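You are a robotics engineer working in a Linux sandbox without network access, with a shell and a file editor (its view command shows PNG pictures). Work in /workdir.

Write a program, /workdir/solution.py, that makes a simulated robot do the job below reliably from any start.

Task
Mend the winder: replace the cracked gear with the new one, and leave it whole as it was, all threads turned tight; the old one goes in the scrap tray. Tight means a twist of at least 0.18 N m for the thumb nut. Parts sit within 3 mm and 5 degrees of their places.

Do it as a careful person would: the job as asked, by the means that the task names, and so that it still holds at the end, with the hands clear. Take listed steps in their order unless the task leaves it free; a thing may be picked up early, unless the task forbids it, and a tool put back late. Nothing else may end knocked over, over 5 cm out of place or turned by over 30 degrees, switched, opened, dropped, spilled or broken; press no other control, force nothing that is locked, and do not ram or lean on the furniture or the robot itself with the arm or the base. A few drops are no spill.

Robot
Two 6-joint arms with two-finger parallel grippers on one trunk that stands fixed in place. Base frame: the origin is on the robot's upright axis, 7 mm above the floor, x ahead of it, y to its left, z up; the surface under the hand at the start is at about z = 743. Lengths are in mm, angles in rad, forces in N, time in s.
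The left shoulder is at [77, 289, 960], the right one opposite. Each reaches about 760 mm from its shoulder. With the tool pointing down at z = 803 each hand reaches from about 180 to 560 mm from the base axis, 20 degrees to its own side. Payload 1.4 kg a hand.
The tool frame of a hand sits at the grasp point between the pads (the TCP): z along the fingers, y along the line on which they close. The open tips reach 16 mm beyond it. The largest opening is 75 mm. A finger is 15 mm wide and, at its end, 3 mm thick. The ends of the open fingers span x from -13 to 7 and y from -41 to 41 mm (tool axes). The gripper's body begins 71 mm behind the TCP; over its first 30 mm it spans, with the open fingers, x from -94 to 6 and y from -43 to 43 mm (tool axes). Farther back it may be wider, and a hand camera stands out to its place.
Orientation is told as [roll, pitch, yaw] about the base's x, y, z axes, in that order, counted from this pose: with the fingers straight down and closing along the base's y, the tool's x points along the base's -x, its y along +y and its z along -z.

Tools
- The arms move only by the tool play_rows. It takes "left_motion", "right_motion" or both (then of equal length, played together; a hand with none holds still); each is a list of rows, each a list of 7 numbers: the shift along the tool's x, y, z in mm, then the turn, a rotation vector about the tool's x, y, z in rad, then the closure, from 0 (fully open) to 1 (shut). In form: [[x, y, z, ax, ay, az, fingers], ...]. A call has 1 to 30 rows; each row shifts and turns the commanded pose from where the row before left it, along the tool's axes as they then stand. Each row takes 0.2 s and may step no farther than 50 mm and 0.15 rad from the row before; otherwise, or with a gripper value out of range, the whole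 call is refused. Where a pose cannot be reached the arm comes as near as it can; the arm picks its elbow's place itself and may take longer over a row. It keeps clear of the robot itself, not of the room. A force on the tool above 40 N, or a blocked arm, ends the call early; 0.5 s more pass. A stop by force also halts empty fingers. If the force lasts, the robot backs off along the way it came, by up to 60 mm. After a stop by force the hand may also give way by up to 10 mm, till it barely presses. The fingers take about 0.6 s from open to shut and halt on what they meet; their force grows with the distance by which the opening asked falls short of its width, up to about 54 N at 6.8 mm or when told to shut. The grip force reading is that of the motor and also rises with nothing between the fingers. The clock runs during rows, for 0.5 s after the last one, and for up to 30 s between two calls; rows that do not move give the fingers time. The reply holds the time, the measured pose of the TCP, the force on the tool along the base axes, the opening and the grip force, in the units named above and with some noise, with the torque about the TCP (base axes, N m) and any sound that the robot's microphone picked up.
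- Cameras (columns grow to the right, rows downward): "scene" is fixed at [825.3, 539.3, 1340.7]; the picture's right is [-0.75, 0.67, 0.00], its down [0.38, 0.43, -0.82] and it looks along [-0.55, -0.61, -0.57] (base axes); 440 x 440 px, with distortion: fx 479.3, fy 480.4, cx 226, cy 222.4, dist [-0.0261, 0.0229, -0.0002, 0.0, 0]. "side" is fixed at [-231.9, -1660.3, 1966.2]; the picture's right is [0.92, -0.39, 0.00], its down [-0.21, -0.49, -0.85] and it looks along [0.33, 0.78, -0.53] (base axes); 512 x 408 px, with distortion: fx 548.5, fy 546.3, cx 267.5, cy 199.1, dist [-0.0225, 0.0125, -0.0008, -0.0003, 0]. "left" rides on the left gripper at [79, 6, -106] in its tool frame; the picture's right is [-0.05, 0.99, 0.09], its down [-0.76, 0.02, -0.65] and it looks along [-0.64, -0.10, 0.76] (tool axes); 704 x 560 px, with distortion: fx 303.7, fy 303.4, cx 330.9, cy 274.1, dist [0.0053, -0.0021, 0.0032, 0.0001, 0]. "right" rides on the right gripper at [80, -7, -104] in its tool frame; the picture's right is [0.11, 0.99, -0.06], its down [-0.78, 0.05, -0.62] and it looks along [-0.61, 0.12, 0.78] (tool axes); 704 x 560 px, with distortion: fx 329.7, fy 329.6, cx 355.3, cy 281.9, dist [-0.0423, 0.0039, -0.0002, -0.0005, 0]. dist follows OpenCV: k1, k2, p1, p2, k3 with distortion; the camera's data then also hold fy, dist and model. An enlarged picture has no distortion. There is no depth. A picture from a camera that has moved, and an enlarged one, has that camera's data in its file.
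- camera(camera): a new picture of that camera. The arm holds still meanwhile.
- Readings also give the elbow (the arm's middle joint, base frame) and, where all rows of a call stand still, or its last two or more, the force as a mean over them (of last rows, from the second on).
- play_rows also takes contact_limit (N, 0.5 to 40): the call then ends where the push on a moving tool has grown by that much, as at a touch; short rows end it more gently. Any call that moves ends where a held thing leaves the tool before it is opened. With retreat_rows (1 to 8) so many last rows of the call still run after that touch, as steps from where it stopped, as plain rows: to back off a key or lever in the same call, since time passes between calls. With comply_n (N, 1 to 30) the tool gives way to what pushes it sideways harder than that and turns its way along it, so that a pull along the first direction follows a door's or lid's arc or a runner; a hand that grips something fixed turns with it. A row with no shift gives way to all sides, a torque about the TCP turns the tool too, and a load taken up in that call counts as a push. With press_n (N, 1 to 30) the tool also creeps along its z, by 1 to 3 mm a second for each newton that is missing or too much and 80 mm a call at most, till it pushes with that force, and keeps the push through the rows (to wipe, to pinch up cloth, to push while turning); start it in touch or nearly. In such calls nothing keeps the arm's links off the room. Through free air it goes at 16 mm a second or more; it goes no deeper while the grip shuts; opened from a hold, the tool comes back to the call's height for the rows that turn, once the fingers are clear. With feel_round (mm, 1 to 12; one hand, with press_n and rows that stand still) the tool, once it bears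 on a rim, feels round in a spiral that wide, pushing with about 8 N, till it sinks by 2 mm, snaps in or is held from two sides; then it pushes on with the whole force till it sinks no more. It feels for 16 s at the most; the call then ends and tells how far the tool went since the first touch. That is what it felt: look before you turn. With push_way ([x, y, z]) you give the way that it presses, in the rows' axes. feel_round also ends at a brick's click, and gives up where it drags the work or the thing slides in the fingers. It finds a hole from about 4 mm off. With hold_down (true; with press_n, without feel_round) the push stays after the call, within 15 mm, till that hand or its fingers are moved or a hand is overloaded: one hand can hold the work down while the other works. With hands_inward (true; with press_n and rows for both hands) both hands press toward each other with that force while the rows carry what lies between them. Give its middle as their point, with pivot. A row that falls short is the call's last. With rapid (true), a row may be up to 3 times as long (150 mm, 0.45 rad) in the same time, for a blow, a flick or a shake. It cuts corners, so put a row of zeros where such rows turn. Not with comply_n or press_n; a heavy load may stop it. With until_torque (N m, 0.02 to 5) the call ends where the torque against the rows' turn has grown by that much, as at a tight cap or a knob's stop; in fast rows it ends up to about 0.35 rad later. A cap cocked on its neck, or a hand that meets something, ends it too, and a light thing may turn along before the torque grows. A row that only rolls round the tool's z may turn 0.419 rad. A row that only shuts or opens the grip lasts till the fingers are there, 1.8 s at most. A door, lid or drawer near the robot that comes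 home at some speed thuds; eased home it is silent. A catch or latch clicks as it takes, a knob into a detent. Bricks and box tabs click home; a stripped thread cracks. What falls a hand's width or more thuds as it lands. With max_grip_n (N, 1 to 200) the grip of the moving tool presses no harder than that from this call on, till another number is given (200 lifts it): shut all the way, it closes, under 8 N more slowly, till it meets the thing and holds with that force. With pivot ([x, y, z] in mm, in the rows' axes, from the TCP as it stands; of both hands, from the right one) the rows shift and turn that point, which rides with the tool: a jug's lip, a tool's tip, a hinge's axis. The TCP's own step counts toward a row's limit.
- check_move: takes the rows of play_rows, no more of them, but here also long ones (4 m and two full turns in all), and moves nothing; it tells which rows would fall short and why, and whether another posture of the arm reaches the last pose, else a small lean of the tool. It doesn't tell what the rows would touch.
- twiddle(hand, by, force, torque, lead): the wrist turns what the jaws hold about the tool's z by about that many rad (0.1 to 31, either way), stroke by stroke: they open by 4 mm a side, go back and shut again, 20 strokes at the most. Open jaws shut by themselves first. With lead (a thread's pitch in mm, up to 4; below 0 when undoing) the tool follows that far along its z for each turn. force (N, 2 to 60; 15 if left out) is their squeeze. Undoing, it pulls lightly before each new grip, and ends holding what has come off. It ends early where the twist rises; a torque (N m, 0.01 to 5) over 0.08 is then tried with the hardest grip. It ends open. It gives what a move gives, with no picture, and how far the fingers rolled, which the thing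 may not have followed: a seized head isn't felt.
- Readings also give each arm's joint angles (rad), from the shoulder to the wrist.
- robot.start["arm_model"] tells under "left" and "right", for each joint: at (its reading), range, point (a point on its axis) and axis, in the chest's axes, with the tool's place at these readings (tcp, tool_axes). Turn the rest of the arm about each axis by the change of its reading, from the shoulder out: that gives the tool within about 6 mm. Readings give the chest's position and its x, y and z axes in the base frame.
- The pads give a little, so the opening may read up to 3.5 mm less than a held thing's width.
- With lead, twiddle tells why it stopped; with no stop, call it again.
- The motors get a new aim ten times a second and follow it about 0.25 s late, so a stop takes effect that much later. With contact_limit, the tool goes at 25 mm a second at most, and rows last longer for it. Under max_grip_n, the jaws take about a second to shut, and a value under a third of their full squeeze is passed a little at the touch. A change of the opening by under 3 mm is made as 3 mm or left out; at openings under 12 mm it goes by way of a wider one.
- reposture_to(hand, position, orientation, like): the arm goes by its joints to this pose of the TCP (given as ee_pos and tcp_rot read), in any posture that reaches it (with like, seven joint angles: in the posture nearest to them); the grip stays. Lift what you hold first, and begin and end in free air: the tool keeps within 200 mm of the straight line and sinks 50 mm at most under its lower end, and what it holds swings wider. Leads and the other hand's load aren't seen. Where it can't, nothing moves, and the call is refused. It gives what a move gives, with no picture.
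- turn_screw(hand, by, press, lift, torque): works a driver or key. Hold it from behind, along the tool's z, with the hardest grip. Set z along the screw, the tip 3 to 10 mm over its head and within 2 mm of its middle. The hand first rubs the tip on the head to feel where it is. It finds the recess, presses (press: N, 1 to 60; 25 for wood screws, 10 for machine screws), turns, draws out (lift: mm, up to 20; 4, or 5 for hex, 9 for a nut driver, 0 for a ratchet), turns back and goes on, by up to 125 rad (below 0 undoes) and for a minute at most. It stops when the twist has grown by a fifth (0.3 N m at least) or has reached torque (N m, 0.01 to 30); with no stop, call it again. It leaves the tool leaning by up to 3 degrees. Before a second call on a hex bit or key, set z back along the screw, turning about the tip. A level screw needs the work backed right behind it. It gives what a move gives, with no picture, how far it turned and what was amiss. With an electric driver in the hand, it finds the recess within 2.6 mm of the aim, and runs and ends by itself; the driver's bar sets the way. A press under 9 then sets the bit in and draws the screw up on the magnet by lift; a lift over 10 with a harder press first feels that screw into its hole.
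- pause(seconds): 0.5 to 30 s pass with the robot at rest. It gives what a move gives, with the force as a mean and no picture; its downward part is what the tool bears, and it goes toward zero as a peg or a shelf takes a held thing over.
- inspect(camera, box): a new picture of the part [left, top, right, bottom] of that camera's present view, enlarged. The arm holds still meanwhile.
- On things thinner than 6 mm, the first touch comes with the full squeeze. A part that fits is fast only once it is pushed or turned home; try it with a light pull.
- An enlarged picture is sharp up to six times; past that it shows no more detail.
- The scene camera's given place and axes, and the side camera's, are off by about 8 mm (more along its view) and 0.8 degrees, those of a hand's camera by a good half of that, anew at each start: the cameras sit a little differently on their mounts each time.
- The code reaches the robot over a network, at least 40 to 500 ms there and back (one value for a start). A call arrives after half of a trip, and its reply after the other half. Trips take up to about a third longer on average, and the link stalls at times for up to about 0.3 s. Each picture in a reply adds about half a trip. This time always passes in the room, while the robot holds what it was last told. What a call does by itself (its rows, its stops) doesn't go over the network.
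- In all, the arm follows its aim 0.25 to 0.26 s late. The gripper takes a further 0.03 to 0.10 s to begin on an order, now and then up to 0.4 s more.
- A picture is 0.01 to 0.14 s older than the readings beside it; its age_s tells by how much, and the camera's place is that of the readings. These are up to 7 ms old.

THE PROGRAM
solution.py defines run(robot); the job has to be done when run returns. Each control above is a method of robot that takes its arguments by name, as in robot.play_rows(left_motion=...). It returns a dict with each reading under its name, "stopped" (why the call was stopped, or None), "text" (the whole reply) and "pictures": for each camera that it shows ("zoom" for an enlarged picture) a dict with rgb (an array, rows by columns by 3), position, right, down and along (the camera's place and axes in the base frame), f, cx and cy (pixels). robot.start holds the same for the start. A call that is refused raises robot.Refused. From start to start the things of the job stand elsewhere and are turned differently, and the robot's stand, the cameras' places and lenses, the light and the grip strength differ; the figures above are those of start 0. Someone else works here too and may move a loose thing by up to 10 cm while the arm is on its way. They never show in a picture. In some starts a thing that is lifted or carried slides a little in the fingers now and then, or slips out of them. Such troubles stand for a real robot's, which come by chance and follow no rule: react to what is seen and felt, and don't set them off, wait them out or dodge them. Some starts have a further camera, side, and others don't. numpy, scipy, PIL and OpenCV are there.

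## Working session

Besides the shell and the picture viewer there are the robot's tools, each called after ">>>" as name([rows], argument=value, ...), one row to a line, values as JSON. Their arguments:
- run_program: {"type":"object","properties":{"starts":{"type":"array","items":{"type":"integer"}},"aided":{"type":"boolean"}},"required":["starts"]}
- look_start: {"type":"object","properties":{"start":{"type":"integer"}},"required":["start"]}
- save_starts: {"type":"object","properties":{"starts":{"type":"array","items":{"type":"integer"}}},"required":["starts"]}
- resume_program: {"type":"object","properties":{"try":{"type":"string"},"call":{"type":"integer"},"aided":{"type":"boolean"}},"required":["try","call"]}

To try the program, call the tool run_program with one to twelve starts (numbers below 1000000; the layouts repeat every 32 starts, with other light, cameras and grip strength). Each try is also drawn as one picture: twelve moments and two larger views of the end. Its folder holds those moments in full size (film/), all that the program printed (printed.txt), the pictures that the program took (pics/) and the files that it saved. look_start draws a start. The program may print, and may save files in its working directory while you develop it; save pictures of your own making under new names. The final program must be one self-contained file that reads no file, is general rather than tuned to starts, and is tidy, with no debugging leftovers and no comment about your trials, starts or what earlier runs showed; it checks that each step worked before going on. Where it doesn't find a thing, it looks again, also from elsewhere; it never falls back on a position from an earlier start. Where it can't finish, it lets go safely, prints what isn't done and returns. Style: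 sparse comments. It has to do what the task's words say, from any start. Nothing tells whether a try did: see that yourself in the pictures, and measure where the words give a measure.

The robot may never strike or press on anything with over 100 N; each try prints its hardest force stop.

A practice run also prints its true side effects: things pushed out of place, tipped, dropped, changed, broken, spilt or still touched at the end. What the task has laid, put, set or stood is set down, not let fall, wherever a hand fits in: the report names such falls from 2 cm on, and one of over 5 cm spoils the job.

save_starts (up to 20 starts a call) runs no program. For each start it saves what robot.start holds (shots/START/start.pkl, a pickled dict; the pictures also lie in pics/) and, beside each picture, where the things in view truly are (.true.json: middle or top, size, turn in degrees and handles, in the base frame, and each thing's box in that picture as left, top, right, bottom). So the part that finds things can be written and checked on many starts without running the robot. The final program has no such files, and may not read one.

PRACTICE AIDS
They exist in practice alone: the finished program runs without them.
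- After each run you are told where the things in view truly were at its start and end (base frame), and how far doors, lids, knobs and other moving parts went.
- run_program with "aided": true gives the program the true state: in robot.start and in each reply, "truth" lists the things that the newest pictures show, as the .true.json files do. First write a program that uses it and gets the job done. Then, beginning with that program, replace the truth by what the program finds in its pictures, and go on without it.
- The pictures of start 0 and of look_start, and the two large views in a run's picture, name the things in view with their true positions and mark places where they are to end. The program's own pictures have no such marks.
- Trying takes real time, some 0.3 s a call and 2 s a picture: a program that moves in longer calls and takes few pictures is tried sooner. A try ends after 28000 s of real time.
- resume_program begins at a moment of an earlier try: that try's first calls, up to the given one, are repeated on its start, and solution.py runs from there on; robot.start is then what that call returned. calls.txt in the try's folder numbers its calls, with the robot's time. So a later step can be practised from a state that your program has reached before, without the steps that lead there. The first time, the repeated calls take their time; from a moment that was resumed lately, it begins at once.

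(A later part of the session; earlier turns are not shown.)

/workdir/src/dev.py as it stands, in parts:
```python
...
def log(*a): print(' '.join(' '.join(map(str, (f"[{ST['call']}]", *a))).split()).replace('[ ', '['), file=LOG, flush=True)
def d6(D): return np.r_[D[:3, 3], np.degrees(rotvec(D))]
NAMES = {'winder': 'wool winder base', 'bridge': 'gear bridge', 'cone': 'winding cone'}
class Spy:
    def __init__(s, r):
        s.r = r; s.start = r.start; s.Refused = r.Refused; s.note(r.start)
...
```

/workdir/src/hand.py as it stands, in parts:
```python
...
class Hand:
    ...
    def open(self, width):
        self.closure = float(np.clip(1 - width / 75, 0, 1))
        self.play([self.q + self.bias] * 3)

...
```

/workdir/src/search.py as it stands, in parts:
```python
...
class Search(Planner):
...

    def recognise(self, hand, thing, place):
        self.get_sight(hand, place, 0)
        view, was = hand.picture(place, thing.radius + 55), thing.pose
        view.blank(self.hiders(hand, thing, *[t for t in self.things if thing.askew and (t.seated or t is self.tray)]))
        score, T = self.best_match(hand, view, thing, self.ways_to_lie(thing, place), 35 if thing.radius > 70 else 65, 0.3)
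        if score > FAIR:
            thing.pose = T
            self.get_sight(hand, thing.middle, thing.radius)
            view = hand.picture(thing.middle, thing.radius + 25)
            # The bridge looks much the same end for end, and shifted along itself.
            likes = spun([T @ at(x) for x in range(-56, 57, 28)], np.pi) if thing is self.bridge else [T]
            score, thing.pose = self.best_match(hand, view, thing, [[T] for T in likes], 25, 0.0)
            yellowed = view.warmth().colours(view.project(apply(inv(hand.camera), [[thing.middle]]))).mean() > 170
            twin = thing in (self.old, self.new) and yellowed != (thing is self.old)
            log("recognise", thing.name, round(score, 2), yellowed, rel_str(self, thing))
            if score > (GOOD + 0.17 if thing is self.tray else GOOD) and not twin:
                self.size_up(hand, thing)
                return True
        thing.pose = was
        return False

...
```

>>> run_program(starts=[128,129,130,131,132,134,136,137,140,141,143], aided=true)

```text
start 128: the program ran to its end; ended at 1212 s after 521 calls; force stops 0; side effects: none; picture: runs/027_start128/film.png
truly, at the start (base frame, mm): wool winder base middle [425.0, -14.0, 801.0], turned -75.0 degrees; large gear middle [418.0, 13.0, 792.0], turned -75.0 degrees; new gear middle [520.0, -218.0, 772.0], turned -104.0 degrees; gear bridge middle [425.0, -14.0, 792.0], turned -75.0 degrees; crank middle [418.0, 12.0, 817.0], turned -75.0 degrees; winding cone middle [439.0, -67.0, 841.0], turned -75.0 degrees; thumb nut middle [399.0, 85.0, 806.0], turned -75.0 degrees; cracked gear middle [442.0, -66.0, 792.0], turned -75.0 degrees; scrap tray top [442.0, 270.0, 759.0], turned -85.0 degrees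; scrap tray middle [442.0, 270.0, 769.0], turned -85.0 degrees; leaflet middle [659.0, 37.0, 888.0], turned -79.0 degrees; pen cap middle [578.0, -317.0, 762.0], turned -46.0 degrees; felt pen middle [622.0, -275.0, 761.0], turned -46.0 degrees
truly, at the end (base frame, mm): wool winder base middle [425.0, -14.0, 801.0], turned -76.0 degrees; large gear middle [418.0, 12.0, 792.0], turned -73.0 degrees; new gear middle [524.0, -216.0, 772.0], turned -104.0 degrees; gear bridge middle [424.0, -13.0, 792.0], turned -76.0 degrees; crank middle [476.0, 160.0, 775.0], turned -96.0 degrees; winding cone middle [470.0, -357.0, 799.0], turned -128.0 degrees; thumb nut middle [433.0, 399.0, 765.0], turned -91.0 degrees; cracked gear middle [442.0, -66.0, 792.0], turned -79.0 degrees; scrap tray top [442.0, 270.0, 759.0], turned -85.0 degrees; leaflet middle [659.0, 37.0, 888.0], turned -79.0 degrees; scrap tray middle [442.0, 270.0, 769.0], turned -85.0 degrees; felt pen middle [622.0, -275.0, 761.0], turned -46.0 degrees; pen cap middle [578.0, -317.0, 762.0], turned -46.0 degrees; bobbin middle [679.0, 294.0, 765.0], turned -79.0 degrees; thread tension dial middle [775.0, 131.0, 1025.0], turned to 41.1 degrees (shut 0.0, open 110.0); sewing machine middle [836.0, 36.0, 908.0], turned -79.0 degrees
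truly, parts that move: thread take-up lever slides from 0 (shut) to 34 (open) mm: 0 at the start, 0 to 0 on the way, 0 at the end; thread tension dial turns from 0 (shut) to 110 (open) degrees: 41.1 at the start, 41.1 to 41.1 on the way, 41.1 at the end; sewing pedal turns from 0 (shut) to 12 (open) degrees: -0 at the start, -0 to -0 on the way, -0 at the end

start 129: the program ran to its end; ended at 1268 s after 391 calls; force stops 0; side effects: winder crank on the floor; picture: runs/027_start129/film.png
truly, at the start (base frame, mm): wool winder base middle [452.0, -223.0, 790.0], turned -68.0 degrees; large gear middle [442.0, -198.0, 781.0], turned -68.0 degrees; new gear middle [547.0, -363.0, 761.0], turned -84.0 degrees; gear bridge middle [452.0, -223.0, 781.0], turned -68.0 degrees; crank middle [441.0, -198.0, 806.0], turned -68.0 degrees; winding cone middle [472.0, -274.0, 830.0], turned -68.0 degrees; thumb nut middle [413.0, -129.0, 795.0], turned -68.0 degrees; cracked gear middle [475.0, -273.0, 781.0], turned -68.0 degrees; scrap tray top [306.0, 84.0, 748.0], turned -57.0 degrees; scrap tray middle [306.0, 84.0, 758.0], turned -57.0 degrees; leaflet middle [612.0, -77.0, 877.0], turned -55.0 degrees; fabric swatch middle [372.0, 270.0, 745.0], its own corners [[279.0, 259.0, 745.0], [334.0, 190.0, 745.0], [462.0, 283.0, 745.0], [408.0, 352.0, 745.0]], 100% lying open; bobbin middle [529.0, 166.0, 754.0], turned -55.0 degrees; empty bobbin middle [502.0, 205.0, 754.0], turned -55.0 degrees; empty bobbin middle [475.0, 245.0, 754.0], turned -55.0 degrees; bobbin tray middle [519.0, 217.0, 750.0], turned -55.0 degrees
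truly, at the end (base frame, mm): wool winder base middle [453.0, -223.0, 790.0], turned -68.0 degrees; large gear middle [443.0, -197.0, 781.0], turned -77.0 degrees; new gear middle [547.0, -363.0, 761.0], turned -84.0 degrees; gear bridge middle [328.0, -124.0, 758.0], turned -72.0 degrees; crank middle [493.0, -545.0, 6.0], turned -26.0 degrees; winding cone middle [543.0, -491.0, 788.0], turned -106.0 degrees; thumb nut middle [282.0, -131.0, 754.0], turned 91.0 degrees; cracked gear middle [475.0, -272.0, 781.0], turned -49.0 degrees; scrap tray top [306.0, 84.0, 748.0], turned -57.0 degrees; scrap tray middle [306.0, 84.0, 758.0], turned -57.0 degrees; fabric swatch middle [372.0, 270.0, 745.0], its own corners [[279.0, 259.0, 745.0], [334.0, 190.0, 745.0], [462.0, 283.0, 745.0], [408.0, 352.0, 745.0]], 100% lying open; empty bobbin middle [475.0, 245.0, 754.0], turned -55.0 degrees; bobbin tray middle [519.0, 217.0, 750.0], turned -55.0 degrees; fabric swatch middle [298.0, 377.0, 746.0], its own corners [[204.0, 380.0, 745.0], [248.0, 303.0, 746.0], [389.0, 375.0, 745.0], [347.0, 451.0, 745.0]], 100% lying open; bobbin middle [509.0, 269.0, 754.0], turned -55.0 degrees; bobbin middle [536.0, 229.0, 754.0], turned -55.0 degrees
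truly, parts that move: reverse lever slides from 0 (shut) to 20 (open) mm: -0 at the start, -0 to -0 on the way, -0 at the end; stitch length dial turns from 0 (shut) to 200 (open) degrees: 100 at the start, 100 to 100 on the way, 100 at the end; stitch selector dial turns from 0 (shut) to 180 (open) degrees: 60 at the start, 60 to 60 on the way, 60 at the end; needle position dial turns from 0 (shut) to 48 (open) degrees: 24 at the start, 24 to 24 on the way, 24 at the end

start 130: the program ran to its end; ended at 1303 s after 526 calls; force stops 0; side effects: none; picture: runs/027_start130/film.png
truly, at the start (base frame, mm): wool winder base middle [476.0, -54.0, 792.0], turned -84.0 degrees; large gear middle [473.0, -27.0, 783.0], turned -84.0 degrees; new gear middle [521.0, -261.0, 763.0], turned -74.0 degrees; gear bridge middle [476.0, -54.0, 784.0], turned -84.0 degrees; crank middle [473.0, -27.0, 809.0], turned -84.0 degrees; winding cone middle [482.0, -109.0, 833.0], turned -84.0 degrees; thumb nut middle [466.0, 47.0, 798.0], turned -84.0 degrees; cracked gear middle [485.0, -108.0, 783.0], turned -84.0 degrees; scrap tray top [516.0, 230.0, 751.0], turned -90.0 degrees; scrap tray middle [516.0, 230.0, 761.0], turned -90.0 degrees
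truly, at the end (base frame, mm): wool winder base middle [476.0, -54.0, 792.0], turned -84.0 degrees; large gear middle [473.0, -27.0, 783.0], turned -82.0 degrees; new gear middle [538.0, -205.0, 763.0], turned -64.0 degrees; gear bridge middle [476.0, -54.0, 784.0], turned -84.0 degrees; crank middle [430.0, 125.0, 767.0], turned -84.0 degrees; winding cone middle [417.0, -451.0, 791.0], turned -130.0 degrees; thumb nut middle [409.0, 230.0, 757.0], turned -120.0 degrees; cracked gear middle [485.0, -109.0, 783.0], turned -91.0 degrees; scrap tray top [516.0, 230.0, 751.0], turned -90.0 degrees; leaflet middle [706.0, -85.0, 879.0], turned -90.0 degrees; scrap tray middle [516.0, 230.0, 761.0], turned -90.0 degrees; bobbin middle [774.0, 163.0, 757.0], turned -90.0 degrees; stitch selector dial middle [810.0, -242.0, 901.0], turned to 60.0 degrees (shut 0.0, open 180.0); stitch length dial middle [810.0, -211.0, 981.0], turned to 100.0 degrees (shut 0.0, open 200.0); empty bobbin middle [774.0, 210.0, 757.0], turned -90.0 degrees; bobbin middle [816.0, 161.0, 757.0], turned -90.0 degrees
truly, parts that move: stitch length dial turns from 0 (shut) to 200 (open) degrees: 100 at the start, 100 to 100 on the way, 100 at the end; stitch selector dial turns from 0 (shut) to 180 (open) degrees: 60 at the start, 60 to 60 on the way, 60 at the end; stitch width dial turns from 0 (shut) to 88 (open) degrees: 0 at the start, 0 to 0 on the way, 0 at the end; needle position dial turns from 0 (shut) to 48 (open) degrees: 24 at the start, 24 to 24 on the way, 24 at the end; thread take-up lever slides from 0 (shut) to 34 (open) mm: 0 at the start, 0 to 0 on the way, 0 at the end; thread tension dial turns from 0 (shut) to 110 (open) degrees: 41.1 at the start, 41.1 to 41.1 on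 the way, 41.1 at the end; sewing pedal turns from 0 (shut) to 12 (open) degrees: -0 at the start, -0 to -0 on the way, -0 at the end

start 131: the program ran to its end; ended at 766 s after 257 calls; force stops 0; side effects: winder bridge on the floor; picture: runs/027_start131/film.png
truly, at the start (base frame, mm): wool winder base middle [509.0, -54.0, 804.0], turned -72.0 degrees; large gear middle [501.0, -28.0, 795.0], turned -72.0 degrees; new gear middle [613.0, -299.0, 775.0], turned -94.0 degrees; gear bridge middle [509.0, -54.0, 795.0], turned -72.0 degrees; crank middle [501.0, -28.0, 820.0], turned -72.0 degrees; winding cone middle [526.0, -106.0, 844.0], turned -72.0 degrees; thumb nut middle [478.0, 43.0, 809.0], turned -72.0 degrees; cracked gear middle [529.0, -105.0, 795.0], turned -72.0 degrees; scrap tray top [495.0, 217.0, 762.0], turned -53.0 degrees; scrap tray middle [495.0, 217.0, 772.0], turned -53.0 degrees
truly, at the end (base frame, mm): wool winder base middle [509.0, -54.0, 804.0], turned -72.0 degrees; large gear middle [501.0, -28.0, 795.0], turned -74.0 degrees; new gear middle [613.0, -299.0, 775.0], turned -94.0 degrees; gear bridge middle [15.0, -337.0, 12.0], turned -151.0 degrees; crank middle [565.0, -218.0, 778.0], turned -87.0 degrees; winding cone middle [418.0, 141.0, 802.0], turned -55.0 degrees; thumb nut middle [538.0, 125.0, 768.0], turned -144.0 degrees; cracked gear middle [529.0, -105.0, 795.0], turned -70.0 degrees; scrap tray top [495.0, 217.0, 762.0], turned -53.0 degrees; leaflet middle [758.0, -76.0, 891.0], turned -78.0 degrees; scrap tray middle [495.0, 217.0, 772.0], turned -53.0 degrees; fabric swatch middle [646.0, 465.0, 760.0], its own corners [[561.0, 505.0, 759.0], [571.0, 417.0, 760.0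], [730.0, 428.0, 759.0], [720.0, 515.0, 759.0]], 100% lying open; fabric swatch middle [673.0, 338.0, 759.0], its own corners [[583.0, 365.0, 759.0], [606.0, 279.0, 759.0], [761.0, 315.0, 759.0], [738.0, 400.0, 759.0]], 100% lying open
truly, parts that move: stitch length dial turns from 0 (shut) to 200 (open) degrees: 100 at the start, 100 to 100 on the way, 100 at the end; stitch width dial turns from 0 (shut) to 88 (open) degrees: 0 at the start, 0 to 0 on the way, 0 at the end; needle position dial turns from 0 (shut) to 48 (open) degrees: 24 at the start, 24 to 24 on the way, 24 at the end; thread take-up lever slides from 0 (shut) to 34 (open) mm: 0 at the start, 0 to 0 on the way, 0 at the end; thread tension dial turns from 0 (shut) to 110 (open) degrees: 41.1 at the start, 41.1 to 41.1 on the way, 41.1 at the end

start 132: the program ran to its end; ended at 1677 s after 644 calls; force stops 0; side effects: none; picture: runs/027_start132/film.png
truly, at the start (base frame, mm): wool winder base middle [446.0, -27.0, 802.0], turned -45.0 degrees; large gear middle [427.0, -8.0, 793.0], turned -45.0 degrees; new gear middle [687.0, -202.0, 773.0], turned -46.0 degrees; gear bridge middle [446.0, -27.0, 793.0], turned -45.0 degrees; crank middle [426.0, -8.0, 818.0], turned -45.0 degrees; winding cone middle [484.0, -66.0, 842.0], turned -45.0 degrees; thumb nut middle [374.0, 45.0, 807.0], turned -45.0 degrees; cracked gear middle [487.0, -64.0, 793.0], turned -45.0 degrees; scrap tray top [316.0, 164.0, 760.0], turned -41.0 degrees; scrap tray middle [316.0, 164.0, 770.0], turned -41.0 degrees; fabric swatch middle [352.0, 380.0, 757.0], its own corners [[262.0, 353.0, 757.0], [328.0, 294.0, 757.0], [439.0, 408.0, 757.0], [373.0, 467.0, 757.0]], 100%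 lying open; empty bobbin middle [491.0, 337.0, 766.0], turned -46.0 degrees; bobbin middle [524.0, 303.0, 766.0], turned -46.0 degrees; empty bobbin middle [457.0, 372.0, 766.0], turned -46.0 degrees; leaflet middle [647.0, 78.0, 889.0], turned -46.0 degrees; thread take-up lever middle [649.0, 240.0, 1028.0], slid to 0.0 (shut 0.0, open 34.0)
truly, at the end (base frame, mm): wool winder base middle [445.0, -27.0, 802.0], turned -45.0 degrees; large gear middle [426.0, -8.0, 793.0], turned -48.0 degrees; new gear middle [687.0, -202.0, 773.0], turned -46.0 degrees; gear bridge middle [446.0, -28.0, 793.0], turned -45.0 degrees; crank middle [619.0, -128.0, 776.0], turned -63.0 degrees; winding cone middle [267.0, 65.0, 800.0], turned -7.0 degrees; thumb nut middle [317.0, -43.0, 766.0], turned -169.0 degrees; cracked gear middle [486.0, -63.0, 793.0], turned -39.0 degrees; scrap tray top [316.0, 164.0, 760.0], turned -41.0 degrees; fabric swatch middle [352.0, 380.0, 757.0], its own corners [[262.0, 353.0, 757.0], [328.0, 294.0, 757.0], [439.0, 408.0, 757.0], [373.0, 467.0, 757.0]], 100% lying open; fabric swatch middle [261.0, 472.0, 758.0], its own corners [[168.0, 460.0, 757.0], [224.0, 391.0, 758.0], [351.0, 486.0, 757.0], [296.0, 554.0, 757.0]], 100% lying open; leaflet middle [647.0, 78.0, 889.0], turned -46.0 degrees; scrap tray middle [316.0, 164.0, 770.0], turned -41.0 degrees; empty bobbin middle [457.0, 372.0, 766.0], turned -46.0 degrees; tailor chalk middle [361.0, 562.0, 760.0], turned 13.0 degrees; bobbin middle [487.0, 402.0, 766.0], turned -46.0 degrees
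truly, parts that move: thread take-up lever slides from 0 (shut) to 34 (open) mm: 0 at the start, 0 to 0 on the way, 0 at the end; bobbin cover slides from 0 (shut) to 32 (open) mm: 0 at the start, 0 to 0 on the way, 0 at the end; needle bar slides from 0 (shut) to 26 (open) mm: 0 at the start, 0 to 0 on the way, 0 at the end; reverse lever slides from 0 (shut) to 20 (open) mm: -0 at the start, -0 to -0 on the way, -0 at the end

start 134: the program ran to its end; ended at 696 s after 262 calls; force stops 0; side effects: winder bridge is still touched; picture: runs/027_start134/film.png
truly, at the start (base frame, mm): wool winder base middle [471.0, 57.0, 800.0], turned -42.0 degrees; large gear middle [451.0, 75.0, 791.0], turned -42.0 degrees; new gear middle [610.0, -103.0, 771.0], turned -35.0 degrees; gear bridge middle [471.0, 57.0, 791.0], turned -42.0 degrees; crank middle [451.0, 75.0, 816.0], turned -42.0 degrees; winding cone middle [512.0, 21.0, 840.0], turned -42.0 degrees; thumb nut middle [395.0, 125.0, 805.0], turned -42.0 degrees; cracked gear middle [514.0, 23.0, 791.0], turned -42.0 degrees; scrap tray top [320.0, 217.0, 758.0], turned -34.0 degrees; scrap tray middle [320.0, 217.0, 768.0], turned -34.0 degrees; fabric swatch middle [336.0, 451.0, 755.0], its own corners [[248.0, 418.0, 755.0], [317.0, 363.0, 755.0], [421.0, 484.0, 755.0], [351.0, 539.0, 755.0]], 100% lying open; empty bobbin middle [477.0, 418.0, 764.0], turned -42.0 degrees; bobbin middle [513.0, 386.0, 764.0], turned -42.0 degrees; empty bobbin middle [441.0, 450.0, 764.0], turned -42.0 degrees; bobbin tray middle [492.0, 433.0, 760.0], turned -42.0 degrees; leaflet middle [651.0, 169.0, 887.0], turned -42.0 degrees
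truly, at the end (base frame, mm): wool winder base middle [471.0, 57.0, 800.0], turned -42.0 degrees; large gear middle [451.0, 75.0, 791.0], turned -43.0 degrees; new gear middle [610.0, -103.0, 771.0], turned -35.0 degrees; gear bridge middle [396.0, -22.0, 780.0], turned -45.0 degrees; crank middle [493.0, -99.0, 776.0], turned -106.0 degrees; winding cone middle [660.0, -209.0, 798.0], turned -80.0 degrees; thumb nut middle [292.0, 138.0, 764.0], turned 178.0 degrees; cracked gear middle [514.0, 23.0, 791.0], turned -42.0 degrees; scrap tray top [320.0, 217.0, 758.0], turned -34.0 degrees; scrap tray middle [320.0, 217.0, 768.0], turned -34.0 degrees; leaflet middle [651.0, 169.0, 887.0], turned -42.0 degrees; bobbin middle [513.0, 386.0, 764.0], turned -42.0 degrees; empty bobbin middle [477.0, 418.0, 764.0], turned -42.0 degrees; bobbin cover middle [649.0, 324.0, 826.0], slid to 0.0 (shut 0.0, open 32.0); fabric swatch middle [336.0, 451.0, 755.0], its own corners [[248.0, 418.0, 755.0], [317.0, 363.0, 755.0], [421.0, 484.0, 755.0], [351.0, 539.0, 755.0]], 100% lying open; bobbin tray middle [492.0, 433.0, 760.0], turned -42.0 degrees
truly, parts that move: bobbin cover slides from 0 (shut) to 32 (open) mm: 0 at the start, 0 to 0 on the way, 0 at the end; thread tension dial turns from 0 (shut) to 110 (open) degrees: 41.1 at the start, 41.1 to 41.1 on the way, 41.1 at the end

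start 136: the program ran to its end; ended at 551 s after 218 calls; force stops 0; side effects: none; picture: runs/027_start136/film.png
truly, at the start (base frame, mm): wool winder base middle [461.0, 3.0, 797.0], turned -99.0 degrees; large gear middle [465.0, 30.0, 788.0], turned -99.0 degrees; new gear middle [455.0, -267.0, 768.0], turned -69.0 degrees; gear bridge middle [461.0, 3.0, 788.0], turned -99.0 degrees; crank middle [465.0, 30.0, 813.0], turned -99.0 degrees; winding cone middle [453.0, -51.0, 837.0], turned -99.0 degrees; thumb nut middle [476.0, 104.0, 802.0], turned -99.0 degrees; cracked gear middle [456.0, -51.0, 788.0], turned -99.0 degrees; scrap tray top [510.0, 274.0, 755.0], turned -66.0 degrees; scrap tray middle [510.0, 274.0, 765.0], turned -66.0 degrees; leaflet middle [687.0, -55.0, 884.0], turned -89.0 degrees; felt pen middle [607.0, -362.0, 758.0], turned -32.0 degrees
truly, at the end (base frame, mm): wool winder base middle [461.0, 2.0, 797.0], turned -98.0 degrees; large gear middle [465.0, 29.0, 788.0], turned -98.0 degrees; new gear middle [455.0, -267.0, 768.0], turned -69.0 degrees; gear bridge middle [490.0, -44.0, 784.0], turned -101.0 degrees; crank middle [415.0, 184.0, 772.0], turned -84.0 degrees; winding cone middle [387.0, -165.0, 795.0], turned -102.0 degrees; thumb nut middle [390.0, 270.0, 761.0], turned -134.0 degrees; cracked gear middle [456.0, -52.0, 788.0], turned -98.0 degrees; scrap tray top [510.0, 274.0, 755.0], turned -66.0 degrees; leaflet middle [687.0, -55.0, 884.0], turned -89.0 degrees; scrap tray middle [510.0, 274.0, 765.0], turned -66.0 degrees; stitch length dial middle [792.0, -180.0, 986.0], turned to 100.0 degrees (shut 0.0, open 200.0); needle position dial middle [818.0, -71.0, 1021.0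], turned to 24.0 degrees (shut 0.0, open 48.0); bobbin cover middle [799.0, 51.0, 823.0], slid to 0.0 (shut 0.0, open 32.0); thread tension dial middle [818.0, 15.0, 1021.0], turned to 41.1 degrees (shut 0.0, open 110.0); felt pen middle [607.0, -362.0, 758.0], turned -32.0 degrees
truly, parts that move: stitch length dial turns from 0 (shut) to 200 (open) degrees: 100 at the start, 100 to 100 on the way, 100 at the end; bobbin cover slides from 0 (shut) to 32 (open) mm: 0 at the start, 0 to 0 on the way, 0 at the end; needle position dial turns from 0 (shut) to 48 (open) degrees: 24 at the start, 24 to 24 on the way, 24 at the end; thread tension dial turns from 0 (shut) to 110 (open) degrees: 41.1 at the start, 41.1 to 41.1 on the way, 41.1 at the end; stitch width dial turns from 0 (shut) to 88 (open) degrees: 0 at the start, 0 to 0 on the way, 0 at the end; accessory drawer slides from 0 (shut) to 95 (open) mm: 0 at the start, 0 to 0 on the way, 0 at the end

start 137: the program ran to its end; ended at 849 s after 351 calls; force stops 0; side effects: none; picture: runs/027_start137/film.png
truly, at the start (base frame, mm): wool winder base middle [465.0, 7.0, 804.0], turned -97.0 degrees; large gear middle [468.0, 34.0, 795.0], turned -97.0 degrees; new gear middle [486.0, -252.0, 775.0], turned -55.0 degrees; gear bridge middle [465.0, 7.0, 795.0], turned -97.0 degrees; crank middle [468.0, 34.0, 820.0], turned -97.0 degrees; winding cone middle [459.0, -48.0, 844.0], turned -97.0 degrees; thumb nut middle [477.0, 108.0, 809.0], turned -97.0 degrees; cracked gear middle [462.0, -48.0, 795.0], turned -97.0 degrees; scrap tray top [528.0, 228.0, 762.0], turned -85.0 degrees; scrap tray middle [528.0, 228.0, 772.0], turned -85.0 degrees; leaflet middle [678.0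, -76.0, 891.0], turned -91.0 degrees
truly, at the end (base frame, mm): wool winder base middle [465.0, 7.0, 804.0], turned -97.0 degrees; large gear middle [468.0, 34.0, 795.0], turned -95.0 degrees; new gear middle [486.0, -252.0, 775.0], turned -55.0 degrees; gear bridge middle [502.0, -30.0, 791.0], turned -104.0 degrees; crank middle [412.0, 197.0, 778.0], turned -82.0 degrees; winding cone middle [380.0, -175.0, 802.0], turned -116.0 degrees; thumb nut middle [410.0, 294.0, 768.0], turned 48.0 degrees; cracked gear middle [462.0, -48.0, 795.0], turned -103.0 degrees; scrap tray top [528.0, 228.0, 762.0], turned -85.0 degrees; leaflet middle [678.0, -76.0, 891.0], turned -91.0 degrees; scrap tray middle [528.0, 228.0, 772.0], turned -85.0 degrees; thread tension dial middle [811.0, -10.0, 1028.0], turned to 41.1 degrees (shut 0.0, open 110.0); needle position dial middle [809.0, -97.0, 1028.0], turned to 24.0 degrees (shut 0.0, open 48.0); sewing machine middle [850.0, -116.0, 911.0], turned -91.0 degrees; bobbin middle [752.0, 170.0, 768.0], turned -91.0 degrees; empty bobbin middle [753.0, 218.0, 768.0], turned -91.0 degrees
truly, parts that move: thread tension dial turns from 0 (shut) to 110 (open) degrees: 41.1 at the start, 41.1 to 41.1 on the way, 41.1 at the end; power switch slides from 0 (shut) to 9 (open) mm: -0 at the start, -0 to -0 on the way, -0 at the end; handwheel turns from 0 (shut) to 360 (open) degrees: -0 at the start, -0 to -0 on the way, -0 at the end; sewing pedal turns from 0 (shut) to 12 (open) degrees: -0 at the start, -0 to -0 on the way, -0 at the end; needle position dial turns from 0 (shut) to 48 (open) degrees: 24 at the start, 24 to 24 on the way, 24 at the end

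start 140: the program ran to its end; ended at 1442 s after 602 calls; force stops 0; side effects: pen was pushed out of place; picture: runs/027_start140/film.png
truly, at the start (base frame, mm): wool winder base middle [366.0, 5.0, 794.0], turned -46.0 degrees; large gear middle [347.0, 25.0, 785.0], turned -46.0 degrees; new gear middle [615.0, -103.0, 765.0], turned -36.0 degrees; gear bridge middle [366.0, 5.0, 785.0], turned -46.0 degrees; crank middle [347.0, 24.0, 810.0], turned -46.0 degrees; winding cone middle [404.0, -34.0, 834.0], turned -46.0 degrees; thumb nut middle [295.0, 78.0, 799.0], turned -46.0 degrees; cracked gear middle [406.0, -32.0, 785.0], turned -46.0 degrees; scrap tray top [254.0, 195.0, 752.0], turned -41.0 degrees; scrap tray middle [254.0, 195.0, 762.0], turned -41.0 degrees; leaflet middle [566.0, 157.0, 881.0], turned -46.0 degrees; thread take-up lever middle [568.0, 320.0, 1020.0], slid to 0.0 (shut 0.0, open 34.0); thread tension dial middle [612.0, 298.0, 1018.0], turned to 41.1 degrees (shut 0.0, open 110.0); bobbin middle [443.0, 383.0, 758.0], turned -46.0 degrees; needle position dial middle [673.0, 236.0, 1018.0], turned to 24.0 degrees (shut 0.0, open 48.0); empty bobbin middle [410.0, 418.0, 758.0], turned -46.0 degrees
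truly, at the end (base frame, mm): wool winder base middle [366.0, 5.0, 794.0], turned -46.0 degrees; large gear middle [347.0, 25.0, 785.0], turned -44.0 degrees; new gear middle [615.0, -103.0, 765.0], turned -36.0 degrees; gear bridge middle [365.0, 6.0, 785.0], turned -46.0 degrees; crank middle [566.0, -196.0, 768.0], turned -123.0 degrees; winding cone middle [475.0, -177.0, 792.0], turned -37.0 degrees; thumb nut middle [371.0, 165.0, 758.0], turned -143.0 degrees; cracked gear middle [406.0, -32.0, 785.0], turned -52.0 degrees; scrap tray top [254.0, 195.0, 752.0], turned -41.0 degrees; fabric swatch middle [271.0, 461.0, 749.0], its own corners [[181.0, 434.0, 749.0], [247.0, 375.0, 749.0], [358.0, 488.0, 749.0], [293.0, 547.0, 749.0]], 100% lying open; empty bobbin middle [377.0, 452.0, 758.0], turned -46.0 degrees; scrap tray middle [254.0, 195.0, 762.0], turned -41.0 degrees; empty bobbin middle [410.0, 418.0, 758.0], turned -46.0 degrees; leaflet middle [566.0, 157.0, 881.0], turned -46.0 degrees; bobbin middle [406.0, 482.0, 758.0], turned -46.0 degrees; bobbin tray middle [425.0, 432.0, 754.0], turned -46.0 degrees
truly, parts that move: thread take-up lever slides from 0 (shut) to 34 (open) mm: 0 at the start, 0 to 0 on the way, 0 at the end; thread tension dial turns from 0 (shut) to 110 (open) degrees: 41.1 at the start, 41.1 to 41.1 on the way, 41.1 at the end; needle position dial turns from 0 (shut) to 48 (open) degrees: 24 at the start, 24 to 24 on the way, 24 at the end; reverse lever slides from 0 (shut) to 20 (open) mm: -0 at the start, -0 to -0 on the way, -0 at the end; stitch length dial turns from 0 (shut) to 200 (open) degrees: 100 at the start, 100 to 100 on the way, 100 at the end

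start 141: the program ran to its end; ended at 648 s after 234 calls; force stops 0; side effects: none; picture: runs/027_start141/film.png
truly, at the start (base frame, mm): wool winder base middle [383.0, -115.0, 788.0], turned -73.0 degrees; large gear middle [375.0, -89.0, 779.0], turned -73.0 degrees; new gear middle [507.0, -309.0, 759.0], turned -61.0 degrees; gear bridge middle [383.0, -115.0, 780.0], turned -73.0 degrees; crank middle [374.0, -89.0, 805.0], turned -73.0 degrees; winding cone middle [399.0, -167.0, 829.0], turned -73.0 degrees; thumb nut middle [352.0, -18.0, 794.0], turned -73.0 degrees; cracked gear middle [402.0, -166.0, 779.0], turned -73.0 degrees; scrap tray top [275.0, 116.0, 747.0], turned -68.0 degrees; scrap tray middle [275.0, 116.0, 757.0], turned -68.0 degrees; leaflet middle [582.0, -19.0, 876.0], turned -58.0 degrees; bobbin middle [510.0, 228.0, 753.0], turned -58.0 degrees; thread tension dial middle [657.0, 110.0, 1013.0], turned to 41.1 degrees (shut 0.0, open 110.0); empty bobbin middle [484.0, 268.0, 753.0], turned -58.0 degrees; bobbin cover middle [623.0, 131.0, 815.0], slid to 0.0 (shut 0.0, open 32.0); fabric swatch middle [357.0, 339.0, 743.0], its own corners [[264.0, 332.0, 743.0], [315.0, 260.0, 743.0], [448.0, 348.0, 743.0], [397.0, 419.0, 743.0]], 100% lying open
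truly, at the end (base frame, mm): wool winder base middle [383.0, -115.0, 788.0], turned -73.0 degrees; large gear middle [374.0, -89.0, 779.0], turned -73.0 degrees; new gear middle [507.0, -309.0, 759.0], turned -61.0 degrees; gear bridge middle [382.0, -115.0, 780.0], turned -72.0 degrees; crank middle [379.0, 224.0, 763.0], turned -88.0 degrees; winding cone middle [579.0, -449.0, 787.0], turned -109.0 degrees; thumb nut middle [352.0, -18.0, 801.0], turned 159.0 degrees; cracked gear middle [402.0, -166.0, 779.0], turned -72.0 degrees; scrap tray top [275.0, 116.0, 747.0], turned -68.0 degrees; scrap tray middle [275.0, 116.0, 757.0], turned -68.0 degrees; leaflet middle [582.0, -19.0, 876.0], turned -58.0 degrees; bobbin middle [510.0, 228.0, 753.0], turned -58.0 degrees; bobbin cover middle [623.0, 131.0, 815.0], slid to 0.0 (shut 0.0, open 32.0); empty bobbin middle [484.0, 268.0, 753.0], turned -58.0 degrees; bobbin middle [546.0, 249.0, 753.0], turned -58.0 degrees; bobbin tray middle [502.0, 279.0, 749.0], turned -58.0 degrees
truly, parts that move: thread tension dial turns from 0 (shut) to 110 (open) degrees: 41.1 at the start, 41.1 to 41.1 on the way, 41.1 at the end; bobbin cover slides from 0 (shut) to 32 (open) mm: 0 at the start, 0 to 0 on the way, 0 at the end; thread take-up lever slides from 0 (shut) to 34 (open) mm: 0 at the start, 0 to 0 on the way, 0 at the end; accessory drawer slides from 0 (shut) to 95 (open) mm: 0 at the start, 0 to 0 on the way, 0 at the end

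start 143: the program ran to its end; ended at 882 s after 371 calls; force stops 0; side effects: none; picture: runs/027_start143/film.png
truly, at the start (base frame, mm): wool winder base middle [469.0, -36.0, 803.0], turned -79.0 degrees; large gear middle [464.0, -9.0, 794.0], turned -79.0 degrees; new gear middle [585.0, -205.0, 774.0], turned -101.0 degrees; gear bridge middle [469.0, -36.0, 795.0], turned -79.0 degrees; crank middle [463.0, -10.0, 820.0], turned -79.0 degrees; winding cone middle [479.0, -90.0, 844.0], turned -79.0 degrees; thumb nut middle [449.0, 64.0, 809.0], turned -79.0 degrees; cracked gear middle [483.0, -89.0, 794.0], turned -79.0 degrees; scrap tray top [558.0, 287.0, 762.0], turned -77.0 degrees; scrap tray middle [558.0, 287.0, 772.0], turned -77.0 degrees; leaflet middle [701.0, 11.0, 890.0], turned -83.0 degrees
truly, at the end (base frame, mm): wool winder base middle [469.0, -36.0, 803.0], turned -79.0 degrees; large gear middle [463.0, -10.0, 794.0], turned -81.0 degrees; new gear middle [585.0, -205.0, 774.0], turned -101.0 degrees; gear bridge middle [449.0, 370.0, 762.0], turned 109.0 degrees; crank middle [453.0, -236.0, 778.0], turned -116.0 degrees; winding cone middle [503.0, -334.0, 802.0], turned -109.0 degrees; thumb nut middle [396.0, 137.0, 768.0], turned -146.0 degrees; cracked gear middle [482.0, -89.0, 794.0], turned -75.0 degrees; scrap tray top [558.0, 287.0, 762.0], turned -77.0 degrees; scrap tray middle [558.0, 287.0, 772.0], turned -77.0 degrees; fabric swatch middle [646.0, 431.0, 758.0], its own corners [[558.0, 463.0, 758.0], [575.0, 377.0, 758.0], [733.0, 400.0, 758.0], [716.0, 487.0, 758.0]], 100% lying open; empty bobbin middle [726.0, 361.0, 767.0], turned -83.0 degrees; fabric swatch middle [630.0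, 559.0, 759.0], its own corners [[548.0, 605.0, 759.0], [551.0, 517.0, 760.0], [710.0, 516.0, 758.0], [707.0, 603.0, 758.0]], 100% lying open; empty bobbin middle [732.0, 313.0, 767.0], turned -83.0 degrees; bobbin middle [738.0, 266.0, 767.0], turned -83.0 degrees; bobbin tray middle [753.0, 315.0, 764.0], turned -83.0 degrees
truly, parts that move: stitch selector dial turns from 0 (shut) to 180 (open) degrees: 60 at the start, 60 to 60 on the way, 60 at the end; stitch length dial turns from 0 (shut) to 200 (open) degrees: 100 at the start, 100 to 100 on the way, 100 at the end; power switch slides from 0 (shut) to 9 (open) mm: -0 at the start, -0 to -0 on the way, -0 at the end; stitch width dial turns from 0 (shut) to 88 (open) degrees: 0 at the start, 0 to 0 on the way, 0 at the end; needle position dial turns from 0 (shut) to 48 (open) degrees: 24 at the start, 24 to 24 on the way, 24 at the end; sewing pedal turns from 0 (shut) to 12 (open) degrees: -0 at the start, -0 to -0 on the way, -0 at the end; thread tension dial turns from 0 (shut) to 110 (open) degrees: 41.1 at the start, 41.1 to 41.1 on the way, 41.1 at the end
```

```bash
cd /workdir; for d in runs/027_*; do echo "== $d"; grep -E "MISHAP|ALL DONE|upright|recognise|DEV DROP|SLIP" $d/log.txt | grep -v "bridge slipped" | sed 's/np.float64//g; s/False//; s/\(\.[0-9][0-9]\)[0-9]*/\1/g; s/recognise/rec/' | cut -c1-100 | grep -v "DEV DROP" | head -14;  grep FAILED $d/log.txt | tail -c 70; done
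```

```text
== runs/027_start128
[23] rec scrap tray 0.88  [-269.5 86.8 0.4] y170.4 t0.6 TRUE [-270 90 0] y-10 t0
[37] rec new gear 0.61  [221.9 40.6 0.8] y74.8 t0.2 TRUE [222 39 0] y-29 t0
[50] SLIP 97.0
[50] MISHAP the cone slipped from the fingers
[58] rec cone 0.67  [234.7 8. 5.4] y155.6 t12.9 TRUE [238 -4 -3] y-24 t13
[212] rec bridge 0.62  [-125.1 28.3 19.5] y27.8 t9.0 TRUE [-124 26 0] y28 t14
[218] MISHAP the crank isn't where it was
[224] rec crank 0.66  [-155.3 90.6 0.2] y-19.2 t0.3 TRUE [-156 89 0] y-19 t0
[273] rec bridge 0.55  [-193.8 11.6 12. ] y13.4 t14.3 TRUE [-194 7 0] y13 t7
[337] rec bridge 0.68  [-19.8 32.6 29.7] y4.4 t3.1 TRUE [-20 33 27] y5 t4
[384] rec bridge 0.6  [-263.4 0.3 -0.6] y-1.4 t12.5 TRUE [-264 -4 0] y0 t0
[444] rec bridge 0.75  [-119.6 33.8 27.9] y2.6 t0.2 TRUE [-119 33 28] y3 t1
[492] rec bridge 0.57  [-269.2 -8.6 -0.4] y-3.0 t10.7 TRUE [-269 -13 0] y-2 t0
[521] ALL DONE
== runs/027_start129
[24] rec scrap tray 0.87  [-339.7 -18. -1.7] y-169.0 t0.4 TRUE [-339 -20 0] y11 t0
[43] rec new gear 0.58  [165. 35.2 0.7] y61.3 t0.2 TRUE [165 36 0] y-16 t0
[208] rec bridge 0.74  [-86.4 -87.9 -1.9] y0.3 t0.7 TRUE [-87 -88 0] y0 t0
[218] MISHAP the crank isn't where it was
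[224] rec crank 0.68  [-76.8 -154.6 -0.3] y-165.0 t0.2 TRUE [-76 -155 0] y-165 t0
[244] SLIP 598.3
[251] rec bridge 0.87  [-97.6 -80.7 8.1] y-0.7 t32.7 TRUE [-97 -84 0] y-1 t29
[251] upright 0.57 ((5.16e-08), (0.25))
[272] MISHAP the fingers don't get round the bridge
[272] upright 0.70 ((0.18), (0.55))
[283] MISHAP the crank isn't where it was
[311] rec crank 0.11 True [-128.4 7.6 18.8] y-7.5 t75.9 TRUE [314 -84 -761] y42 t109
[359] rec crank 0.34  [-74.2 12.1 1.3] y-69.5 t3.1 TRUE [314 -84 -761] y42 t109
[361] rec crank 0.28  [-80.4 23.5 0.8] y-46.8 t3.7 TRUE [314 -84 -761] y42 t109
g.name} can't be found") <run_path>.Trouble: the crank can't be found
== runs/027_start130
[23] rec scrap tray 0.85  [-278.6 68.2 0.5] y174.0 t0.3 TRUE [-278 69 0] y-6 t0
[39] rec new gear 0.57  [210.4 23. 0.1] y87.6 t0.3 TRUE [211 23 0] y10 t0
[205] rec bridge 0.7  [24.3 33. 28.5] y-0.7 t1.3 TRUE [25 34 28] y-1 t2
[256] rec bridge 0.78  [294.8 -8. -1.1] y-134.4 t0.8 TRUE [296 -9 0] y-134 t0
[316] rec bridge 0.77  [25.3 31.3 28.5] y-0.1 t0.8 TRUE [25 32 29] y0 t2
[367] rec bridge 0.81  [244.8 6.2 -1.8] y-115.1 t2.5 TRUE [245 6 0] y-115 t0
[371] MISHAP the new gear isn't where it was
[377] rec new gear 0.58  [156.6 44.9 1. ] y97.2 t0.1 TRUE [157 46 0] y20 t0
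[440] rec bridge 0.77  [77.3 43.2 16.4] y-24.0 t0.9 TRUE [78 43 18] y-24 t0
[489] rec bridge 0.82  [248.8 1.7 -1.4] y-119.6 t2.0 TRUE [249 2 0] y-119 t0
[526] ALL DONE
== runs/027_start131
[23] rec scrap tray 0.87  [-262.1 69.6 1.2] y-161.0 t0.1 TRUE [-262 70 0] y19 t0
[44] rec new gear 0.55  [265.3 23. 1.1] y81.0 t0.3 TRUE [265 23 0] y-22 t0
[230] rec bridge 0.35  [-9.2 62. 51.8] y-8.3 t127.5 TRUE [116 -557 -750] y-79 t0
[233] rec bridge 0.09  [193.3 40.2 61. ] y-13.1 t99.4 TRUE [116 -557 -750] y-79 t0
[236] rec bridge 0.05 True [-101.8 20. -1.1] y88.2 t4.6 TRUE [116 -557 -750] y-79 t0
[243] rec bridge 0.28  [4.1 52.7 63.2] y-5.5 t53.2 TRUE [116 -557 -750] y-79 t0
[246] rec bridge 0.38  [-11.3 56. 65.4] y163.3 t104.4 TRUE [116 -557 -750] y-79 t0
[250] rec bridge 0.06 True [-101.4 -7.4 12.8] y-95.5 t163.8 TRUE [116 -557 -750] y-79 t0
[257] rec bridge 0.51 True [43.7 -51.7 1.4] y-179.4 t16.7 TRUE [116 -557 -750] y-79 t0
thing.name}") <run_path>.Trouble: there is no room to move the bridge
== runs/027_start132
[27] rec scrap tray 0.86  [-226.7 44.3 -0.8] y-175.4 t0.4 TRUE [-227 43 0] y4 t0
[51] rec new gear 0.57  [287.9 49.6 0.9] y50.4 t0.4 TRUE [294 47 0] y-1 t0
[241] rec bridge 0.78  [76.2 -37.8 21.2] y-3.0 t6.7 TRUE [73 -40 11] y-3 t7
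[292] rec bridge 0.6  [259. -85. 0.9] y-1.4 t9.6 TRUE [260 -88 0] y0 t0
[306] MISHAP the fingers missed the bridge
[318] MISHAP the bridge isn't seen
[324] rec bridge 0.77  [256.3 -72.7 3.3] y-2.8 t0.7 TRUE [260 -73 0] y-3 t0
[385] rec bridge 0.83  [120.1 -26.3 18. ] y12.5 t8.0 TRUE [124 -25 0] y13 t8
[389] MISHAP the crank isn't where it was
[395] rec crank 0.59  [194.7 51.5 2. ] y-18.6 t0.5 TRUE [194 52 0] y-18 t0
[402] MISHAP the winder isn't where it was
[412] MISHAP the winder isn't where it was
[471] rec bridge 0.82  [137.9 -32.2 16. ] y3.4 t7.0 TRUE [143 -33 0] y3 t7
[552] rec bridge 0.82  [91.3 -45.4 19.4] y3.0 t6.0 TRUE [88 -47 9] y3 t174
== runs/027_start134
[24] rec scrap tray 0.86  [-219.4 19.6 0.2] y-172.3 t0.4 TRUE [-219 18 0] y8 t0
[45] rec new gear 0.61  [208.8 -26.3 2.4] y58.1 t0.3 TRUE [210 -26 0] y7 t0
[236] rec bridge 0.57  [-76.6 -25.6 33.6] y179.1 t20.5 TRUE [-23 -28 29] y-1 t20
[236] upright 0.35 ((0.0), (0.25))
[262] MISHAP something is in the way of the bridge
[262] upright 0.15 None
[262] FAILED 85, in run job.persist(step, job.bridge); checkpoint(job, f'cycle {k} {step.__name__}')
thing.name}") <run_path>.Trouble: there is no room to move the bridge
== runs/027_start136
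[23] rec scrap tray 0.87  [-274. 6.9 1.9] y-147.6 t0.4 TRUE [-275 6 0] y33 t0
[43] rec new gear 0.59  [267.8 34.7 0.8] y107.1 t0.3 TRUE [268 36 0] y30 t0
[218] rec bridge 0.79  [42.2 35.9 27.6] y-2.5 t12.4 TRUE [42 35 15] y-3 t13
thing.name}") <run_path>.Trouble: there is no room to move the bridge
== runs/027_start137
[23] rec scrap tray 0.85  [-227. 36.1 2.1] y-168.2 t0.3 TRUE [-227 36 0] y12 t0
[28] rec new gear 0.57  [259.7 61.9 8.6] y93.3 t0.8 TRUE [255 52 0] y42 t0
[219] rec bridge 0.74  [93.9 38.2 15.5] y-25.1 t6.3 TRUE [93 37 18] y-25 t180
[267] rec bridge 0.71  [305.7 52.1 -3.6] y-96.1 t3.9 TRUE [307 53 0] y-96 t180
[351] rec bridge 0.77  [31.6 41.2 26.9] y-6.3 t12.7 TRUE [32 41 16] y-7 t166
thing.name}") <run_path>.Trouble: there is no room to move the bridge
== runs/027_start140
[24] rec scrap tray 0.88  [-214.5 52.2 -0.6] y-175.4 t0.3 TRUE [-214 51 0] y5 t0
[41] rec new gear 0.57  [251.1 103.8 2. ] y60.9 t0.4 TRUE [251 104 0] y10 t0
[195] MISHAP the cone isn't where it was
[202] rec cone 0.66  [207.4 -38. -0.4] y-172.1 t0.4 TRUE [207 -36 0] y8 t0
[231] rec bridge 0.78  [63.5 44.4 22.5] y-16.6 t7.6 TRUE [64 44 14] y-17 t8
[290] rec bridge 0.79  [380.2 -59.4 1. ] y-1.6 t1.2 TRUE [377 -56 0] y-1 t0
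[353] rec bridge 0.83  [95.8 34.5 19.1] y-16.1 t6.2 TRUE [96 35 8] y-16 t174
[408] rec bridge 0.77  [394.1 23.8 -1.1] y45.8 t1.2 TRUE [390 25 0] y46 t180
[478] rec bridge 0.86  [0.4 -0.9 31.6] y-0.4 t0.2 TRUE [-1 1 33] y0 t180
[540] rec bridge 0.8  [293.8 55.5 1. ] y7.2 t1.0 TRUE [292 56 0] y7 t0
[602] ALL DONE
== runs/027_start141
[24] rec scrap tray 0.85  [-252.3 -34.3 0.1] y-175.8 t0.5 TRUE [-252 -36 0] y5 t0
[44] rec new gear 0.63  [220.3 62.1 0.3] y89.0 t0.3 TRUE [222 62 0] y12 t0
doesn't come off") <run_path>.Trouble: the thumb nut doesn't come off
== runs/027_start143
[25] rec scrap tray 0.83  [-302.2 149.5 0.2] y-177.8 t0.3 TRUE [-300 149 0] y2 t0
[42] rec new gear 0.64  [185.1 74.6 2.8] y80.7 t0.5 TRUE [188 82 0] y-22 t0
[214] rec bridge 0.82  [-50.2 33.2 28.2] y0.4 t2.1 TRUE [-49 32 26] y0 t2
[263] rec bridge 0.58  [-199.1 39. -3. ] y-149.7 t1.1 TRUE [-153 65 0] y31 t0
[301] MISHAP the bridge isn't seen
[315] MISHAP the bridge isn't seen
[329] MISHAP the bridge isn't seen
[343] MISHAP the bridge isn't seen
[357] MISHAP the bridge isn't seen
[371] MISHAP the bridge isn't seen
Trouble(mishap) from mishap <run_path>.Trouble: the bridge isn't seen
```

```bash
cd /workdir && grep -E "stroke|pull" runs/027_start141/log.txt | cut -c1-120 | head -14; awk -F'[][]' '($2>=160 && $2<=185)' runs/027_start141/log.txt | cut -c1-170 | sed 's/LOOK.*True W/W/' | head -24; grep -h "pull " runs/02[67]_*/log.txt | tr -d '[]' | awk '{print int($5)}' | sort -n | uniq -c | tr '\n' ';'
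```

```text
[86] stroke left -1.6 1.6 0.0
[160] turn 3.2 True [-2.93 0.76 0.06] -3.106 [-0.35 -0.22 0. ] [1.4 -1.1 1.3]
[162] turn -3.18 True [2.78 -3.23 -1.55] 3.1 [0. -0.03 -0.01] [0.6 0.6 -1.1]
[163] W 0.72 [0. 0.1 -0.3 -0.2 0.2 0. ] M 0.65 [-0.3 -0. -0.1 0. -0.4 -1.9] [-102. -0. 45.7] y0.0 t0.0 TRUE [-102 2 47] y20 t0
[163] reach miss [1.04 -0.34 -1.21 -0.79 -0.51 -0.31]
[165] turn 3.2 True [-1.1 2.27 0.51] -3.109 [-0.49 -0.25 0.01] [1.2 0. 1.3]
[167] turn -3.17 True [2.17 -4.13 -1.47] 3.108 [0.04 -0.02 0.02] [2.9 -3.3 0.6]
[168] W 0.71 [-0.2 0.1 -0.2 -0.1 0.2 0.1] M 0.62 [-0.3 -0. 0.1 0.1 -0.3 -2.3] [-102. -0. 46.4] y0.0 t0.0 TRUE [-103 1 48] y-160 t0
[168] reach miss [1.06 -1.08 -3.51 -0.92 -0.41 -0.15]
[170] W 0.72 [-0.1 -0.5 -0. -0.2 0. 0. ] M 0.64 [-0.4 0. -0.1 0.1 -0.3 -6.1] [-102. -0. 46.3] y0.0 t0.0 TRUE [-103 1 48] y-160 t0
[170] reach miss [-1.89 -0.23 -0.43 0.09 0.35 -0.38]
[172] turn 3.2 True [1.43 4.65 0.48] -3.097 [-0.08 0.01 0. ] [1.7 0.2 0.7]
[174] turn -3.18 True [-0.95 -7.42 -2.61] 3.095 [0.03 -0.04 -0.02] [0.9 -1.3 -0.4]
[175] W 0.73 [-0.1 -0.1 0. -0.1 0.2 -0.1] M 0.63 [-0.3 -0.1 -0.3 -0.1 -0.2 -0.7] [-102. -0. 46.7] y0.0 t0.0 TRUE [-102 1 48] y22 t0
[175] reach miss [-0.7 -2.82 -3.13 -0.27 -0.21 -0.58]
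[177] W 0.73 [-0.2 -0.4 -0.1 -0.2 0.1 -0. ] M 0.65 [-0.3 -0.1 -0.2 0.1 -0.5 1. ] [-102. -0. 46.5] y0.0 t0.0 TRUE [-102 1 48] y22 t0
[177] reach miss [0.19 -0.52 -0.31 0.08 0.02 -0.09]
[179] turn 3.2 True [-0.72 2.83 0.41] -3.096 [-0.09 0.01 0.02] [1.8 -0.2 1.4]
[181] turn -3.18 True [2.84 -4.11 -2.89] 3.092 [0.07 0. 0.03] [3.5 -3.7 0.6]
[182] W 0.73 [-0.2 0.1 -0.2 -0.1 0.1 -0. ] M 0.64 [-0.3 -0. -0.4 0. -0.3 -1.3] [-102. -0. 46.7] y0.0 t0.0 TRUE [-102 0 48] y-154 t0
[182] reach miss [1.52 -0.8 -3.48 0.09 -0.09 -0.43]
[184] W 0.72 [0.2 -0.2 0.3 -0.3 0.1 0.2] M 0.66 [-0.4 -0. -0.3 0.1 -0.3 -0.4] [-102. -0. 46.4] y0.0 t0.0 TRUE [-102 0 48] y-154 t0
[184] reach miss [0.36 1.52 -0.58 0.04 0.29 0.13]
      7 0;      3 1;      1 3;      1 5;      2 6;      5 7;      4 8;      3 9;      5 10;      2 11;
```

```bash
cd /workdir && for f in runs/02[67]_*/log.txt; do grep -A2 "pull " $f | awk -v f=$(echo $f | cut -c6-17) '/pull /{gsub(/[][]/,"");p=$1" "$5} /TRUE/ && p{n=split($0,a,"TRUE");split(a[2],b," "); printf "%s:%s>%s ", (f), p, b[3]; p="";f=""}'; echo; done | head -24; cat > /tmp/t6.py <<'E'
import re,glob,numpy as np
for f in sorted(glob.glob('/workdir/runs/02[467]_*/log.txt')):
    e=[float(m[1])-float(m[2]) for l in open(f) for m in [re.search(r'thumb nut True W.*\[-102\. -?0\. ([\d.]+) ?\].*TRUE \[\S+ \S+ (\d+)',l)] if m]
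    print(f[15:27].split('/')[0].replace('_start',':'),round(np.mean(e),1),round(np.std(e),1),end=' | ')
E
./py /tmp/t6.py
```

```text
026_start101:166 3.86>48] :173 10.01>74] 
026_start102:191 9.91>68] 
026_start103:174 1.32>48] :181 9.55>67] 
026_start106:185 0.49>48] :194 7.64>66] 
026_start107:192 1.57>47] :203 0.49>47] :212 6.67>64] 
026_start108:175 10.06>74] 
026_start110:177 10.96>69] 
026_start70/:183 8.72>67] :391 1.22>0] 
026_start71/:168 0.93>48] :177 5.65>62] 
026_start96/:172 11.58>72] 
026_start97/:169 6.32>63] 
026_start99/:192 7.8>65] 
027_start128:175 10.14>71] 
027_start129:167 8.73>66] 
027_start130:168 7.3>65] 
027_start131:186 0.68>48] :193 9.78>70] 
027_start132:191 0.51>48] :200 11.9>79] 
027_start134:192 8.68>66] 
027_start136:169 0.55>48] :178 7.51>66] 
027_start137:180 7.53>65] 
027_start140:161 0.56>48] :170 10.95>75] 

027_start143:176 8.01>67] 
24:65 -0.5 0.3 | 24:66 -0.6 0.5 | 24:68 -0.5 0.5 | 24:69 -0.5 0.3 | 24:70 -1.1 0.4 | 24:71 -0.3 0.3 | 24:72 -0.6 0.5 | 24:73 -0.4 0.6 | 24:74 -0.6 0.5 | 24:76 -0.6 0.5 | 24:77 -0.2 0.7 | 24:79 -0.9 0.5 | 26:101 -0.8 0.4 | 26:102 -0.4 0.3 | 26:103 -0.1 0.4 | 26:106 -0.3 0.3 | 26:107 0.4 0.4 | 26:108 -0.7 0.3 | 26:110 -0.1 0.4 | 26:70 -0.4 0.6 | 26:71 -0.2 0.3 | 26:96 -0.5 0.8 | 26:97 -1.2 0.6 | 26:99 -1.3 0.5 | 27:128 -1.4 0.4 | 27:129 -1.3 0.4 | 27:130 -0.6 0.4 | 27:131 -0.3 0.3 | 27:132 -0.7 0.4 | 27:134 -1.2 0.4 | 27:136 -1.0 0.4 | 27:137 -1.9 0.5 | 27:140 -0.8 0.3 | 27:141 -1.4 0.3 | 27:143 -1.0 0.4 | 
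```

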